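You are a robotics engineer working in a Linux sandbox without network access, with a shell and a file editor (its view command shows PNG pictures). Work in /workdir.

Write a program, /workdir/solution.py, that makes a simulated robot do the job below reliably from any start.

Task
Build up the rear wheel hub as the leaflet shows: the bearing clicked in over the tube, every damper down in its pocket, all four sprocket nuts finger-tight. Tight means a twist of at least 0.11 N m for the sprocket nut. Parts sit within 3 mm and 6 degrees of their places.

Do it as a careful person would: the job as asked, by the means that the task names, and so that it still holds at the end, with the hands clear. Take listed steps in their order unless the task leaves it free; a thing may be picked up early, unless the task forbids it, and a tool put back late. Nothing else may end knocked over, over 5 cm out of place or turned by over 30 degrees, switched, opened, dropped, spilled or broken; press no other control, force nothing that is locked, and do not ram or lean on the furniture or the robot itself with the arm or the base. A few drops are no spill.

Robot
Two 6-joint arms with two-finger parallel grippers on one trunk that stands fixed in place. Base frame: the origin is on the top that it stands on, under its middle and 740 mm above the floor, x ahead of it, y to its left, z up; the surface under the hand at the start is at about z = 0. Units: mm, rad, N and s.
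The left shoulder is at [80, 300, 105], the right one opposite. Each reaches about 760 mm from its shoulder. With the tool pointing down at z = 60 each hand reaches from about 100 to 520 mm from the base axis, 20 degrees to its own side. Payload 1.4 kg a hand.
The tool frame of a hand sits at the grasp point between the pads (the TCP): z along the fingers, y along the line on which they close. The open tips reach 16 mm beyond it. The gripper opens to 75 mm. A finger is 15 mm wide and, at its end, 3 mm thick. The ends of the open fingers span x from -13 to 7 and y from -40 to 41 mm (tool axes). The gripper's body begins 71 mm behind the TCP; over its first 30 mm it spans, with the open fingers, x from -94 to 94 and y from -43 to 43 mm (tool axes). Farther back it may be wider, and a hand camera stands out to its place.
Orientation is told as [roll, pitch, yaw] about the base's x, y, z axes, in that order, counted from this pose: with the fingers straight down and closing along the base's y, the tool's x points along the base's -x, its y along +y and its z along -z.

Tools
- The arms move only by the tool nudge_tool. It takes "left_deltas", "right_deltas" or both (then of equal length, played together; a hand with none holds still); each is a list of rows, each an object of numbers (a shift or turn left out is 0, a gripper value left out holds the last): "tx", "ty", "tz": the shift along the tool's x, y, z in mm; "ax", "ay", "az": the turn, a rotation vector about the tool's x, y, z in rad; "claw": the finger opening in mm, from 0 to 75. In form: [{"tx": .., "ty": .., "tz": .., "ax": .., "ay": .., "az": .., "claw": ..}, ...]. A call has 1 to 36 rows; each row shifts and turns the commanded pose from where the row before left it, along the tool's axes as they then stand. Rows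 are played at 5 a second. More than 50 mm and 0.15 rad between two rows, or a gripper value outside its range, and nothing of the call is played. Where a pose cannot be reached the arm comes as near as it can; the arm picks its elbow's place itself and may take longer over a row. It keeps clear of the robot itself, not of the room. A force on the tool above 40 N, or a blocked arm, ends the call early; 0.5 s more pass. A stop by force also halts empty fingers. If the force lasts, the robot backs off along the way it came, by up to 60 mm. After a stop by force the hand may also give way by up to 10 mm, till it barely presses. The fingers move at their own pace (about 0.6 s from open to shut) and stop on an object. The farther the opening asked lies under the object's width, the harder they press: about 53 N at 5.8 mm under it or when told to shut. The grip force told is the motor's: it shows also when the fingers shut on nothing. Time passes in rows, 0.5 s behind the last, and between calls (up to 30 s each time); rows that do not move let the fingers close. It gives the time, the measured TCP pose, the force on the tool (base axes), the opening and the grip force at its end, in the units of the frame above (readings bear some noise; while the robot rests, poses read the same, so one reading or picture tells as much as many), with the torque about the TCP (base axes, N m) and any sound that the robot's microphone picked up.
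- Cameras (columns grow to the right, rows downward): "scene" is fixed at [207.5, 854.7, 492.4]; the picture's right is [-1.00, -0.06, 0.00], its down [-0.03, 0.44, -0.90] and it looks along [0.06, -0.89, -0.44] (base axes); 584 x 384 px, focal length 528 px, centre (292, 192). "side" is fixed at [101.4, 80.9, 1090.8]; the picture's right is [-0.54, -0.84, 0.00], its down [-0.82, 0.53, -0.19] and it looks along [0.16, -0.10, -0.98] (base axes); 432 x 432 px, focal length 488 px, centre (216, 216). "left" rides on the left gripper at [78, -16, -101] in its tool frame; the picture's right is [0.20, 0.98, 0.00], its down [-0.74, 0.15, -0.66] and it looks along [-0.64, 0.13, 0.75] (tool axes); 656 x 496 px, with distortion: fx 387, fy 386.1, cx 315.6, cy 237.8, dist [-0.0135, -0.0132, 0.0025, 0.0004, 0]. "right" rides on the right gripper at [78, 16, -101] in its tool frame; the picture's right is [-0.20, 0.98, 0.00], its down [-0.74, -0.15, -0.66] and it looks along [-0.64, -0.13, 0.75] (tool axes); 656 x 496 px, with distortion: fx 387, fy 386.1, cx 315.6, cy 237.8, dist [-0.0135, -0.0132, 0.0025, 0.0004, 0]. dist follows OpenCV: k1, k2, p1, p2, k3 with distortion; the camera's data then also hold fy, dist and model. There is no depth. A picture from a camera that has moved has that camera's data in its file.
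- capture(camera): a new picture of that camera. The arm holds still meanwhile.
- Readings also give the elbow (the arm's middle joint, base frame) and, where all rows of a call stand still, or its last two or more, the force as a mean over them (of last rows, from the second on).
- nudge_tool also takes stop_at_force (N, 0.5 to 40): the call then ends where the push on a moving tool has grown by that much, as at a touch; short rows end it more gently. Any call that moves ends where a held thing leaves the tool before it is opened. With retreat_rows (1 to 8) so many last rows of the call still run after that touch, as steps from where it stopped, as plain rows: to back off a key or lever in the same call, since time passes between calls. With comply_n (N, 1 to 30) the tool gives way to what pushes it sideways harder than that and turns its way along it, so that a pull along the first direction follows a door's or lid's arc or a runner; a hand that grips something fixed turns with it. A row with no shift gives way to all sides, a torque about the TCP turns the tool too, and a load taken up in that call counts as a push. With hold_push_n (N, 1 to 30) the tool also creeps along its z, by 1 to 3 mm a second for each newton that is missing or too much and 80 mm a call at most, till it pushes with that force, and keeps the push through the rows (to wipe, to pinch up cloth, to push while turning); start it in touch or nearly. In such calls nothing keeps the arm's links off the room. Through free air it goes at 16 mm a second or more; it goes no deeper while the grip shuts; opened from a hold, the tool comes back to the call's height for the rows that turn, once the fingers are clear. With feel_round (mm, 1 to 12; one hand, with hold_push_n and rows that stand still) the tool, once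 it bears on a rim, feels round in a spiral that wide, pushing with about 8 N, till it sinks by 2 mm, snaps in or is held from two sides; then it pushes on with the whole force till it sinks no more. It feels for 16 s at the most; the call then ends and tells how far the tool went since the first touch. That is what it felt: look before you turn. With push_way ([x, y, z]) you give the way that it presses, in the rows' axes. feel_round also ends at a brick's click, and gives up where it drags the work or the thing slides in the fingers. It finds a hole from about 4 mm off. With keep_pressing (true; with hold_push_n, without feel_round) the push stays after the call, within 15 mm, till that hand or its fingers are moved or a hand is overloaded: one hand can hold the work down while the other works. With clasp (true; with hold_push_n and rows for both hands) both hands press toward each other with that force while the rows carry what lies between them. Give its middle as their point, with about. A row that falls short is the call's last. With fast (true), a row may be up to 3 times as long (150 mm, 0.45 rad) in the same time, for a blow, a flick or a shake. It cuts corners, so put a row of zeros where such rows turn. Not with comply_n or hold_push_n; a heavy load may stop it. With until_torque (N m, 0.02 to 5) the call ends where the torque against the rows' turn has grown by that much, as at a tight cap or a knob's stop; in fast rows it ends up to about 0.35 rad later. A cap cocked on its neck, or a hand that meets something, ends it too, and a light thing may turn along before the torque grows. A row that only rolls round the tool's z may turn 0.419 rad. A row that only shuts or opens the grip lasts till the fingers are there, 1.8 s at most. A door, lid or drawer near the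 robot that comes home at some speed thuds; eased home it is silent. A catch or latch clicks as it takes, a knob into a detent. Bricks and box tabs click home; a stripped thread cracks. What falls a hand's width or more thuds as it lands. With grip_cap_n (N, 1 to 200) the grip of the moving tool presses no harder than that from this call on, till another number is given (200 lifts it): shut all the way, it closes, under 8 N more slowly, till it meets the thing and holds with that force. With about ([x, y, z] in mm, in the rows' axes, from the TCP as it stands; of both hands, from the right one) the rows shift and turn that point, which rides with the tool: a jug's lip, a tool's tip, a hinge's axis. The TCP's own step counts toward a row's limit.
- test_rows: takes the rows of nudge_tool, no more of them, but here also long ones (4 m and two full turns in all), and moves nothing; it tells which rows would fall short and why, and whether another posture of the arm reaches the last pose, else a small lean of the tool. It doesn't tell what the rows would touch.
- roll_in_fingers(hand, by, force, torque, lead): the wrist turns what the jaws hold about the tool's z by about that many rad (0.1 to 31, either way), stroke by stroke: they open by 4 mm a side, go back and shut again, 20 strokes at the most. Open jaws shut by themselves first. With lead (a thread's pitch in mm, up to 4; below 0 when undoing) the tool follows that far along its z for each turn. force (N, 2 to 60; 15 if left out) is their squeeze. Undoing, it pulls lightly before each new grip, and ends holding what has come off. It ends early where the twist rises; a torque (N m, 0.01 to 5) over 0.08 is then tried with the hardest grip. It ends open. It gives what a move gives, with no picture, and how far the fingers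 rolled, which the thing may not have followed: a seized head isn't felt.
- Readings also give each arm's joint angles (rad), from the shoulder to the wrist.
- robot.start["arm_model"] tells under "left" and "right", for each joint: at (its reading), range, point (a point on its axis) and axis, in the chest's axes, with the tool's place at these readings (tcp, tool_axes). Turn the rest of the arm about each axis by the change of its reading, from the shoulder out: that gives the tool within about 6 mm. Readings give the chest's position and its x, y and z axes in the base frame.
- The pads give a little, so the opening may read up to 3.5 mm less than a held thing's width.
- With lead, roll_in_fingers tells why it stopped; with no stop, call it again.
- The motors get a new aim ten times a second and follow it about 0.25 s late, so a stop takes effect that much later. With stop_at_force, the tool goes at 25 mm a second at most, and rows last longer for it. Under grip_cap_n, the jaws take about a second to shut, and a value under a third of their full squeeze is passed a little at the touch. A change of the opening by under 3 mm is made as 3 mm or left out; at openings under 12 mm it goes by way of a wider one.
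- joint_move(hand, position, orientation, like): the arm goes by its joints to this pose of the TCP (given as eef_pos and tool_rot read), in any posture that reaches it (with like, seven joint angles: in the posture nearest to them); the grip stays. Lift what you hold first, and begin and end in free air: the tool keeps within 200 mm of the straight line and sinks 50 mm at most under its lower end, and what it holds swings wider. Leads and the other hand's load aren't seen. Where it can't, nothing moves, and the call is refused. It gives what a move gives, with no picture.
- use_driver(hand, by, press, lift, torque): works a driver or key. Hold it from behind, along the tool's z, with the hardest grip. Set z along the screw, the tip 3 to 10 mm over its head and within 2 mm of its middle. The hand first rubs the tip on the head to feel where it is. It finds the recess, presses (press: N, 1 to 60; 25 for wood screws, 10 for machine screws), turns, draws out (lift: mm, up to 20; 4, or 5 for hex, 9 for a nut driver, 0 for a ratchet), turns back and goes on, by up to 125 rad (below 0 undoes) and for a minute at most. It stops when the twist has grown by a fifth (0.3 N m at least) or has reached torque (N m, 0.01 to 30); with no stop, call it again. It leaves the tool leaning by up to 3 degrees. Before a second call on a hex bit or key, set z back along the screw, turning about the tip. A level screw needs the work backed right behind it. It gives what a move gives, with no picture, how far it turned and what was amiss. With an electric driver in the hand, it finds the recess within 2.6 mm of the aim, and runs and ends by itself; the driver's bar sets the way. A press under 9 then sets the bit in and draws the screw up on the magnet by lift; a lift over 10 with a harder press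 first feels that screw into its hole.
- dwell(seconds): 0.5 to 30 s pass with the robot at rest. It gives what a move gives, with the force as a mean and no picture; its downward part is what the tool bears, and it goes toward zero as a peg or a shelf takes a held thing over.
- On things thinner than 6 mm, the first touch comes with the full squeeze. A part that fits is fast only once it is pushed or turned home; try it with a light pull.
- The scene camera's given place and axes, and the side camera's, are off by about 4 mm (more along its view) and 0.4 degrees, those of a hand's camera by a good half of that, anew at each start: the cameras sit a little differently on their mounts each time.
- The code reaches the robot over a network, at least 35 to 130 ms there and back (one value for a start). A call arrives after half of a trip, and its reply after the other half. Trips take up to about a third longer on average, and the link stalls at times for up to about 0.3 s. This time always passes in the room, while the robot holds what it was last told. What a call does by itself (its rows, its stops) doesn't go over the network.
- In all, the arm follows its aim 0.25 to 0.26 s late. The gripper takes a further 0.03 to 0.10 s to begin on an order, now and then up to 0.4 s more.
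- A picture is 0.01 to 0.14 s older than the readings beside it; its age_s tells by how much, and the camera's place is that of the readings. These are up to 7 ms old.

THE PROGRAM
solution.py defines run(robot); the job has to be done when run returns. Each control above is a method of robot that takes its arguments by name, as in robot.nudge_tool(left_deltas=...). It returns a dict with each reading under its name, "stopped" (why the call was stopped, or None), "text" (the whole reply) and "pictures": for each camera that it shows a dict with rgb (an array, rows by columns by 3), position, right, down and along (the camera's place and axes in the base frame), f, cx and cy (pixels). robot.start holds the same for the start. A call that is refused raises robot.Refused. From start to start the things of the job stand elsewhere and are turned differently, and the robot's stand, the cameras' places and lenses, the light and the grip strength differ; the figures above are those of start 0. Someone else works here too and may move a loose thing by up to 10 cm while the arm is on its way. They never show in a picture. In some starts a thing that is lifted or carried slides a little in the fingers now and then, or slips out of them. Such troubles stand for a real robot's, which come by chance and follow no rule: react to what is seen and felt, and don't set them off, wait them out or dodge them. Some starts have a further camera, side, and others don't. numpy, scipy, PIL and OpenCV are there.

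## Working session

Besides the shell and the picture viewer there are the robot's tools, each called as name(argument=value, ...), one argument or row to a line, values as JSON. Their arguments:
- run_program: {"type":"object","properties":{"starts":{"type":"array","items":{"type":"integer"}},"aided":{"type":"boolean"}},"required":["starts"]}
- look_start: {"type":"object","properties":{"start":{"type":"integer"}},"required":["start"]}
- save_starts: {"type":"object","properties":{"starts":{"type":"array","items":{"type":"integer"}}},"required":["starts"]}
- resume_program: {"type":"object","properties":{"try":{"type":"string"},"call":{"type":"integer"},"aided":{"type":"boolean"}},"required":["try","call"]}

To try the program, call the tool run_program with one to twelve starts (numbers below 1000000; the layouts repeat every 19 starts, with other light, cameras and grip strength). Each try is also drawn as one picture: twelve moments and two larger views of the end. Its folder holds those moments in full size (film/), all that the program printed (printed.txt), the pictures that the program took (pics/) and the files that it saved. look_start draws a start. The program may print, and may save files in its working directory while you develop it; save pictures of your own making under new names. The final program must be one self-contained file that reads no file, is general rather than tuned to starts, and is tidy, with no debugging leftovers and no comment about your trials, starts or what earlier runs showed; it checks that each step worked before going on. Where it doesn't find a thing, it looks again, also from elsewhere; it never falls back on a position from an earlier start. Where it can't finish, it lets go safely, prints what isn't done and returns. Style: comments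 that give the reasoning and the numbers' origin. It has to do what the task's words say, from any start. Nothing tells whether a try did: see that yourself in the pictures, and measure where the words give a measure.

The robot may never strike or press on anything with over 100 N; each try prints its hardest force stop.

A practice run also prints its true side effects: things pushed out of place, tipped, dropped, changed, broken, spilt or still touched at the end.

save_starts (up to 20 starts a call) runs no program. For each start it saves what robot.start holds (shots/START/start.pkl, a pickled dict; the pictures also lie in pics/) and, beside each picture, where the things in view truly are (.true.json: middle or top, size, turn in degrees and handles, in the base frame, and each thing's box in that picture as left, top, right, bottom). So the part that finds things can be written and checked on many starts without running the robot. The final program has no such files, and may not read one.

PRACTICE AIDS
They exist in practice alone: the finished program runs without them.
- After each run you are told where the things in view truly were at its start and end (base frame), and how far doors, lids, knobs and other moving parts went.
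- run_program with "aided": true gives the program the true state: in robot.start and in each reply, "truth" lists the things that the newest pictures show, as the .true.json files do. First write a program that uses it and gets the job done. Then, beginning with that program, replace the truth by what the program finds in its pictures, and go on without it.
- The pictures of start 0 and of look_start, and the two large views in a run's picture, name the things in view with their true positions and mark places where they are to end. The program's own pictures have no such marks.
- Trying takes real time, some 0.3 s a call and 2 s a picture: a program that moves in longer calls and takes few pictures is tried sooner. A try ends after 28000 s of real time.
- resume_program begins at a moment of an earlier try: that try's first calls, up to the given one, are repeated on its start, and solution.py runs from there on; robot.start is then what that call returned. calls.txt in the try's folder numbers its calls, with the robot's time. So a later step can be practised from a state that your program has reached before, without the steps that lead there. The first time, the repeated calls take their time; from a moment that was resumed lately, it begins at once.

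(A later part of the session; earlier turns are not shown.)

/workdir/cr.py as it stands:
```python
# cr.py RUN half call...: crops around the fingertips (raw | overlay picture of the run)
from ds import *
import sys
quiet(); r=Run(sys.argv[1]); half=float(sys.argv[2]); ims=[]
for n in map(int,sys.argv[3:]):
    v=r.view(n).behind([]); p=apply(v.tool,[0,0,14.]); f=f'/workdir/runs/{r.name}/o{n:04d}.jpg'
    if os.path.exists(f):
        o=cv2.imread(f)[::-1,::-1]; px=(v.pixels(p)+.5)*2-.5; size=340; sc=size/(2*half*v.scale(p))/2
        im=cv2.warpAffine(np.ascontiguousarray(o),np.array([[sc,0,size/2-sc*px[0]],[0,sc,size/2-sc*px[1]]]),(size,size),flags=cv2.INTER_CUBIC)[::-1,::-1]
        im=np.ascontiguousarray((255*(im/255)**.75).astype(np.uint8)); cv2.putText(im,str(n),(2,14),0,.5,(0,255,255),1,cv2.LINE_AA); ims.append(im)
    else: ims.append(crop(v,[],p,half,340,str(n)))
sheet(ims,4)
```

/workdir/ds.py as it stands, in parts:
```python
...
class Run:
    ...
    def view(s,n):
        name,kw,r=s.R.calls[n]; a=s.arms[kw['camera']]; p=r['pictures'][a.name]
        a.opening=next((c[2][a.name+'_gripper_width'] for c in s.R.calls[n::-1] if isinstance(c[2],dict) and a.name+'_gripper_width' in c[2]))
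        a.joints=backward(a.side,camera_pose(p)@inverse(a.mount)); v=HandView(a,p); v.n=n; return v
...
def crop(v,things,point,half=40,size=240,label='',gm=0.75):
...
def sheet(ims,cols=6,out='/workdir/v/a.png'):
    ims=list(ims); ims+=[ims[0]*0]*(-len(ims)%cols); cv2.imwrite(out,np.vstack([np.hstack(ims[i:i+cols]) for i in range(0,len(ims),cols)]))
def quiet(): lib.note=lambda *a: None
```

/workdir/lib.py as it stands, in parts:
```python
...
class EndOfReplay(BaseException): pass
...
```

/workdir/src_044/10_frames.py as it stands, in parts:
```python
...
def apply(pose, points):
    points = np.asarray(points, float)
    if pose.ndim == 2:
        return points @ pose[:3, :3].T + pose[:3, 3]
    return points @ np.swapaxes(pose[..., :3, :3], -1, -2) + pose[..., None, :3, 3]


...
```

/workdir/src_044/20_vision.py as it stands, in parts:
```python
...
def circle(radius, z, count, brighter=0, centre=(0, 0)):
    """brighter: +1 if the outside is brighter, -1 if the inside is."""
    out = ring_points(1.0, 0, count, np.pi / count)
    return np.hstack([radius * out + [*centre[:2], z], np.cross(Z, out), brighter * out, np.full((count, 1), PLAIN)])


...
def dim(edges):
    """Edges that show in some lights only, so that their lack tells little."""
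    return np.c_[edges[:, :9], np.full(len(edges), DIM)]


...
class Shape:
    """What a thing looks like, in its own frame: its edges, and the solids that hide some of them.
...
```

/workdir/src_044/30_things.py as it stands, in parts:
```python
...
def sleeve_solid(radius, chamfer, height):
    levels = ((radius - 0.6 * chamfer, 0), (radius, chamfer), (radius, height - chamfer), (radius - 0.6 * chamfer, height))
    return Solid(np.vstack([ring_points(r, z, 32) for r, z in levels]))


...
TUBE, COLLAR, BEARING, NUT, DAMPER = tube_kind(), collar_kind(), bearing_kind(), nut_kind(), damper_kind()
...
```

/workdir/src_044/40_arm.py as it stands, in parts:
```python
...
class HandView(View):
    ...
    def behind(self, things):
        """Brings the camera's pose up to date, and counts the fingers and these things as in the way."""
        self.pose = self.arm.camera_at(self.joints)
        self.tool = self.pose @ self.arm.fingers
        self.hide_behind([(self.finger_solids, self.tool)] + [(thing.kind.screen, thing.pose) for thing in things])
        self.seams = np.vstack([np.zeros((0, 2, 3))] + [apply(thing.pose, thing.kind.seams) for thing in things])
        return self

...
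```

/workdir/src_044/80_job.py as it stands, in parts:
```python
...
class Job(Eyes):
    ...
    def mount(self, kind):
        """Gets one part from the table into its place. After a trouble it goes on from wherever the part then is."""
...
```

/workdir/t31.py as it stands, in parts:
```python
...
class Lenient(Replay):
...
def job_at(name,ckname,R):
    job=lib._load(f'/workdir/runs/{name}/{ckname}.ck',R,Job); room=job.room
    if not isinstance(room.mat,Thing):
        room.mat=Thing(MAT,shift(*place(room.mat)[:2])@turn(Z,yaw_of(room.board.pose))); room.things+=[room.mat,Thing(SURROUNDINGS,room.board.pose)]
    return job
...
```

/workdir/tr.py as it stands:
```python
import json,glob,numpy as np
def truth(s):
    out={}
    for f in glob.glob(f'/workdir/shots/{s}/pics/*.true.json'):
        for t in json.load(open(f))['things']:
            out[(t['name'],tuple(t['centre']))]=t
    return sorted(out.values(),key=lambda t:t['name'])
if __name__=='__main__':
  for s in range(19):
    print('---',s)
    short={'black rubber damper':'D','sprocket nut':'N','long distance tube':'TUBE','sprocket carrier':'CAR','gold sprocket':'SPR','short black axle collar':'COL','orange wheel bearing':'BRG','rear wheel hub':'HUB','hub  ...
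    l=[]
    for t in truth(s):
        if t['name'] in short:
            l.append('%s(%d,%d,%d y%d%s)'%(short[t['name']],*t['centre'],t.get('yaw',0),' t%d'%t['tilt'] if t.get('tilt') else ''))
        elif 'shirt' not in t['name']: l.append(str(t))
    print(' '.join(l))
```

```bash
cd /workdir && cat > t58.py <<'EOF'
# the collar in the fingers, with other shapes
from t31 import *
import glob
variant=sys.argv[1]
edges = [circle(r, z, 32) for r, z in ((10.36, 0), (10.85, 0.85), (10.85, 23.15), (10.36, 24))]
bores = [circle(6.15, z, 20, 1) for z in (0, 24)]; sol=[sleeve_solid(10.85, 0.85, 24)]
S={'A':COLLAR.shape,
   'B':Shape([circle(r,z,32) for r,z in ((10.6,0.4),(10.6,23.6))]+bores,[sleeve_solid(10.55,0.3,24)],flank=(10.85,1,23)),
   'C':Shape([circle(10.85,0.85,32),circle(10.36,24,32)]+bores,[sleeve_solid(10.85,0.85,24)],flank=(10.85,1,23)),
   }[variant]
orig=Job.see_held
def see_held(self,plan,view,doubt=0.6):
    old=COLLAR.shape; COLLAR.shape=S
    try: return orig(self,plan,view,doubt)
    finally: COLLAR.shape=old
Job.see_held=see_held
for name in sys.argv[2:]:
    R=Lenient(name); out=[]; st=[]
    def note(*a):
        if str(a[0])=='TROUBLE': out.append(str(a[1])); raise EndOfReplay(R.n)
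        if a[0]=='  held': out.append('%.2f/%.2f'%(a[4],a[2]))
        if a[0]=='   stands': st.append('(%.1f %.1f %.1f; %.1f %.1f)'%(*a[1][3:],*a[1][:2]))
    lib.note=note
    job=job_at(name,'left1',R)
    for a in job.arms: a.__dict__.setdefault('casts',[np.ones(3)]); a.__dict__.setdefault('barred',[])
    try: job.mount(COLLAR)
    except EndOfReplay as e: pass
    print(variant,name[-3:],*out,'\n       ',*st,flush=True)
EOF
N="044_start217 044_start214 044_start223 044_start227 044_start219 044_start213"; (for v in A C; do python3 t58.py $v $N; done > v/a1.txt 2>&1 &) ; python3 t58.py B $N > v/a2.txt 2>&1; sleep 45; cat v/a1.txt v/a2.txt
```

```text
A 217 0.45/0.47 0.39/0.35 0.57/0.50 0.56/0.46 0.58/0.49 0.40/0.31 0.30/0.22 the collar doesn't show in the fingers 
        (-2.0 2.3 0.0; 0.8 1.6) (-1.5 4.6 0.0; 1.6 1.2) (0.2 -1.8 -7.7; 2.6 1.4)
A 214 0.49/0.61 0.49/0.54 0.56/0.49 0.70/0.69 0.68/0.67 0.74/0.71 0.73/0.73 0.76/0.78 0.59/0.49 
        (1.8 -1.5 -0.7; -0.8 -0.3) (2.4 -2.6 -0.7; -1.7 -1.1) (1.6 0.2 -0.7; -1.8 -1.8) (4.9 -0.2 -0.5; -2.4 -2.7) (-0.3 -1.1 -6.8; -2.0 -1.3) (-0.7 -1.0 -11.7; -1.9 -0.8)
A 223 0.67/0.72 0.65/0.54 0.66/0.58 0.71/0.72 0.65/0.55 
        (0.0 -1.9 -9.7; 0.6 0.3) (0.3 -2.2 -13.3; -0.0 0.0)
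A 227 0.81/0.73 0.74/0.84 0.64/0.67 0.51/0.57 0.52/0.59 0.65/0.81 0.66/0.78 
        (-1.0 -1.9 -0.7; -0.4 -0.9) (0.2 -0.6 -10.2; 0.5 0.0) (0.2 -0.6 -12.0; 0.4 -0.1)
A 219 0.79/0.86 0.73/0.66 0.72/0.75 0.85/0.91 0.84/0.92 
        (0.9 -0.3 -7.7; 0.2 -0.0) (1.0 -0.3 -12.4; 0.0 -0.2)
A 213 0.80/0.84 0.67/0.63 0.72/0.75 0.78/0.82 0.73/0.82 0.80/0.88 0.81/0.86 
        (-0.5 -0.6 -0.7; 0.8 0.3) (-2.5 -1.6 -0.7; 1.1 1.0) (0.3 0.2 -8.8; 0.5 1.0) (0.3 0.2 -12.7; 0.4 0.9)
Traceback (most recent call last):
  File "/workdir/t58.py", line 26, in <module>
    try: job.mount(COLLAR)
         ~~~~~~~~~^^^^^^^^
  File "/workdir/src/80_job.py", line 44, in mount
    (self.screw if kind is NUT else self.secure)(self.plan)
    ~~~~~~~~~~~~~~~~~~~~~~~~~~~~~~~~~~~~~~~~~~~~^^^^^^^^^^^
  File "/workdir/src/80_job.py", line 288, in secure
    (self.secure_by_feel if plan.part.kind in (TUBE, DAMPER, COLLAR) else self.secure_by_sight)(plan)
    ~~~~~~~~~~~~~~~~~~~~~~~~~~~~~~~~~~~~~~~~~~~~~~~~~~~~~~~~~~~~~~~~~~~~~~~~~~~~~~~~~~~~~~~~~~~^^^^^^
  File "/workdir/src/80_job.py", line 300, in secure_by_feel
    raise Stuck("the %s is stuck short of its place" % plan.part.kind.name)
lib.Stuck: the collar is stuck short of its place
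Traceback (most recent call last):
  File "/workdir/t58.py", line 26, in <module>
    try: job.mount(COLLAR)
         ~~~~~~~~~^^^^^^^^
  File "/workdir/src/80_job.py", line 44, in mount
    (self.screw if kind is NUT else self.secure)(self.plan)
    ~~~~~~~~~~~~~~~~~~~~~~~~~~~~~~~~~~~~~~~~~~~~^^^^^^^^^^^
  File "/workdir/src/80_job.py", line 288, in secure
    (self.secure_by_feel if plan.part.kind in (TUBE, DAMPER, COLLAR) else self.secure_by_sight)(plan)
    ~~~~~~~~~~~~~~~~~~~~~~~~~~~~~~~~~~~~~~~~~~~~~~~~~~~~~~~~~~~~~~~~~~~~~~~~~~~~~~~~~~~~~~~~~~~^^^^^^
  File "/workdir/src/80_job.py", line 300, in secure_by_feel
    raise Stuck("the %s is stuck short of its place" % plan.part.kind.name)
lib.Stuck: the collar is stuck short of its place
```

```bash
cd /workdir && sed -i 's/except EndOfReplay as e: pass/except (EndOfReplay,Stuck) as e: pass/' t58.py && N="044_start217 044_start214 044_start223 044_start227 044_start219 044_start213"; (python3 t58.py C $N > v/a1.txt 2>&1 &) ; python3 t58.py B $N > v/a2.txt 2>&1; sleep 5; cat v/a1.txt v/a2.txt
```

```text
C 217 0.48/0.48 0.51/0.57 0.57/0.66 0.70/0.70 0.70/0.76 0.67/0.78 0.68/0.77 
        (-2.7 3.6 0.0; 4.3 3.7) (-2.4 5.8 0.0; 5.0 3.4) (-0.6 -0.2 -7.9; 3.0 2.2) (-0.7 0.3 -12.1; 3.5 2.6)
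C 214 0.48/0.52 0.53/0.58 0.55/0.59 0.68/0.73 0.66/0.68 0.69/0.72 0.71/0.72 0.72/0.85 0.60/0.64 
        (2.4 -0.9 -0.7; 0.5 -2.0) (2.8 -1.9 -0.7; -0.1 -2.3) (2.3 0.9 -0.7; -0.2 -3.8) (5.8 0.7 -0.3; -0.2 -4.9) (0.4 -0.0 -6.6; 0.6 -3.3) (0.3 -0.0 -11.5; 0.6 -3.1)
C 223 0.67/0.66 0.68/0.74 0.76/0.76 0.70/0.80 0.64/0.68 
        (-0.7 -0.4 -9.0; 4.4 -2.7) (-0.6 -0.5 -12.6; 4.0 -2.4)
C 227 0.83/0.56 0.67/0.81 0.64/0.67 0.59/0.67 0.58/0.72 0.61/0.75 0.58/0.70 
        (-1.0 -1.5 -0.7; 0.8 -0.9) (0.1 -0.2 -10.2; 1.8 0.3) (0.1 -0.2 -11.9; 1.7 0.2)
C 219 0.78/0.85 0.69/0.75 0.72/0.81 0.74/0.87 0.74/0.88 
        (0.8 -0.1 -7.6; 0.8 0.1) (0.9 -0.1 -12.4; 0.7 0.1)
C 213 0.75/0.79 0.73/0.77 0.72/0.81 0.71/0.84 0.68/0.79 0.74/0.89 0.68/0.77 
        (-0.8 -0.5 -0.7; 1.0 1.3) (-2.9 -1.6 -0.7; 1.0 2.2) (-0.1 0.1 -8.8; 0.3 2.1) (-0.1 0.1 -12.7; 0.1 2.1)
B 217 0.44/0.32 0.48/0.46 0.56/0.53 0.63/0.64 0.61/0.69 0.65/0.67 0.64/0.66 
        (-2.9 3.7 -0.0; 4.8 -2.3) (-2.7 5.8 0.0; 6.2 -3.7) (-0.8 0.0 -7.9; 4.9 -2.6) (-0.9 0.4 -12.1; 5.1 -2.6)
B 214 0.43/0.48 0.54/0.49 0.54/0.50 0.68/0.73 0.67/0.70 0.70/0.73 0.70/0.69 0.70/0.79 0.61/0.65 
        (3.8 -1.4 -0.7; -0.9 -5.6) (4.4 -2.3 -0.6; -1.3 -6.3) (3.4 0.7 -0.7; -1.0 -6.6) (6.5 0.5 -0.3; -1.1 -7.2) (1.0 -0.2 -6.7; -0.1 -5.0) (0.7 -0.3 -11.6; -0.3 -4.4)
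B 223 0.66/0.61 0.65/0.65 0.73/0.65 0.65/0.66 0.67/0.61 
        (-0.7 -0.1 -9.2; 5.6 -4.3) (-0.7 0.2 -12.9; 6.2 -4.6)
B 227 0.78/0.55 0.64/0.71 0.62/0.63 0.59/0.62 0.57/0.61 0.60/0.67 0.58/0.60 
        (-1.1 -1.3 -0.7; 1.8 -0.1) (0.1 0.0 -10.2; 2.9 0.8) (0.1 0.0 -11.9; 2.8 0.7)
B 219 0.67/0.75 0.62/0.68 0.64/0.72 0.72/0.75 0.72/0.76 
        (0.7 0.2 -7.5; 1.8 0.9) (0.7 0.2 -12.3; 1.8 1.1)
B 213 0.69/0.73 0.70/0.67 0.70/0.73 0.70/0.71 0.69/0.69 0.70/0.76 0.66/0.69 
        (-0.9 -1.0 -0.7; -0.6 2.3) (-3.0 -2.2 -0.7; -1.0 3.1) (-0.1 -0.5 -8.8; -1.4 2.9) (-0.1 -0.4 -12.7; -1.4 2.9)
```

```bash
cd /workdir && python3 - <<'EOF'
s=open('t58.py').read()
s=s.replace("   }[variant]","""   'D':Shape(edges,sol,flank=(10.85,1,23),dark=True,inner=bores+[dim(circle(10.36,z,32)) for z in (0,24)]),
   'E':Shape([circle(10.85,0.85,32),circle(10.85,23.15,32)],sol,flank=(10.85,1,23),dark=True,inner=bores+[dim(circle(10.36,z,32)) for z in (0,24)]),
   }[variant]""")
open('t58.py','w').write(s)
EOF
N="044_start217 044_start214 044_start223 044_start227 044_start219 044_start213"; (python3 t58.py D $N > v/a1.txt 2>&1 &) ; python3 t58.py E $N > v/a2.txt 2>&1; sleep 5; cat v/a1.txt v/a2.txt; grep -a "held collar" runs/044_start223/log.txt | cut -c1-12
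```

```text
D 217 0.48/0.46 0.50/0.43 0.63/0.56 0.64/0.49 0.64/0.52 0.64/0.59 the collar has tipped in the fingers 
        (-2.1 2.2 -0.1; 1.4 0.9) (-1.6 4.4 0.0; 2.2 -0.5) (-1.5 -0.0 -8.5; 6.9 -2.2)
D 214 0.49/0.60 0.54/0.62 0.59/0.59 0.74/0.77 0.72/0.68 0.76/0.76 0.76/0.72 0.76/0.77 0.66/0.48 
        (2.2 -1.3 -0.7; -0.3 -1.7) (2.7 -2.4 -0.7; -1.1 -2.0) (2.2 0.3 -0.7; -1.4 -3.6) (5.4 -0.0 -0.5; -1.7 -4.1) (0.2 -0.7 -6.7; -1.1 -2.8) (-0.8 -0.6 -11.8; -0.9 -0.7)
D 223 0.71/0.76 0.66/0.58 0.73/0.61 0.75/0.74 0.70/0.55 
        (0.1 -2.0 -10.4; 1.3 -1.6) (0.4 -2.2 -14.1; 0.4 -1.0)
D 227 0.90/0.78 0.71/0.83 0.66/0.68 0.56/0.62 0.54/0.62 0.64/0.78 0.63/0.75 
        (-1.1 -1.8 -0.7; 0.1 -0.5) (0.0 -0.4 -10.2; 1.3 0.5) (0.0 -0.3 -12.0; 1.4 0.4)
D 219 0.83/0.87 0.74/0.68 0.73/0.78 0.80/0.87 0.80/0.88 
        (1.2 -0.3 -7.9; 0.4 0.1) (1.2 -0.3 -12.6; 0.4 -0.0)
D 213 0.79/0.84 0.70/0.69 0.74/0.78 0.78/0.84 0.72/0.81 0.78/0.87 0.74/0.79 
        (-0.6 -0.6 -0.7; 0.8 0.9) (-2.8 -1.7 -0.7; 0.8 1.9) (0.0 0.0 -8.9; 0.1 1.8) (0.1 0.0 -12.8; -0.2 1.7)
E 217 0.47/0.42 0.50/0.43 0.64/0.56 0.67/0.58 0.67/0.62 0.58/0.53 0.61/0.58 
        (-2.0 2.2 -0.1; 1.2 0.6) (-1.6 4.5 0.0; 2.1 -0.8) (0.3 -1.5 -7.9; -0.0 0.3) (0.4 -1.3 -12.4; -0.7 0.7)
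E 214 0.49/0.55 0.55/0.61 0.61/0.58 0.74/0.73 0.72/0.68 0.77/0.74 0.77/0.71 0.77/0.76 0.67/0.53 
        (2.1 -1.3 -0.7; -0.4 -1.4) (2.6 -2.4 -0.7; -1.1 -1.8) (2.1 0.3 -0.7; -1.5 -3.2) (5.3 -0.0 -0.5; -1.8 -3.9) (-0.1 -0.8 -6.9; -1.3 -2.2) (-0.8 -0.7 -11.8; -1.2 -0.6)
E 223 0.72/0.74 0.58/0.60 0.74/0.73 0.76/0.72 0.70/0.59 
        (0.3 -3.2 -12.3; 0.5 -0.7) (0.5 -3.4 -16.0; -0.2 -0.0)
E 227 0.99/0.90 0.72/0.83 0.67/0.67 0.57/0.60 0.55/0.62 0.66/0.77 0.64/0.71 
        (-1.1 -1.8 -0.7; 0.0 -0.6) (0.1 -0.4 -10.2; 1.2 0.3) (0.1 -0.4 -11.9; 1.2 0.1)
E 219 0.83/0.85 0.76/0.68 0.74/0.75 0.81/0.87 0.81/0.87 
        (1.0 -0.3 -7.8; 0.4 -0.0) (1.1 -0.2 -12.5; 0.4 -0.1)
E 213 0.80/0.82 0.71/0.71 0.77/0.78 0.80/0.81 0.76/0.77 0.80/0.86 0.74/0.77 
        (-0.6 -0.5 -0.7; 1.1 1.0) (-2.7 -1.5 -0.7; 1.2 1.8) (0.1 0.2 -8.9; 0.5 1.7) (0.1 0.2 -12.7; 0.2 1.6)
[598 2260s] 
[601 2267s] 
[603 2271s] 
[605 2275s] 
[607 2278s] 
```

```bash
cd /workdir && python3 - <<'EOF'
from ds import *
quiet(); ims=[]
for name,ns in (('044_start223',(598,601,603,605)),('044_start217',(562,567,573,596))):
    r=Run(name)
    for n in ns:
        v=r.view(n).behind([]); ims.append(crop(v,[],apply(v.tool,[0,0,18.]),20,340,str(n),0.6))
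sheet(ims,4,'v/b.png')
EOF
python3 cr.py 044_start223 20 598 601 603 605; python3 - <<'EOF'
import cv2,numpy as np
cv2.imwrite('/workdir/v/a.png',np.vstack([cv2.imread('/workdir/v/a.png'),cv2.imread('/workdir/v/b.png')]))
EOF
```

```text
(no output)
```

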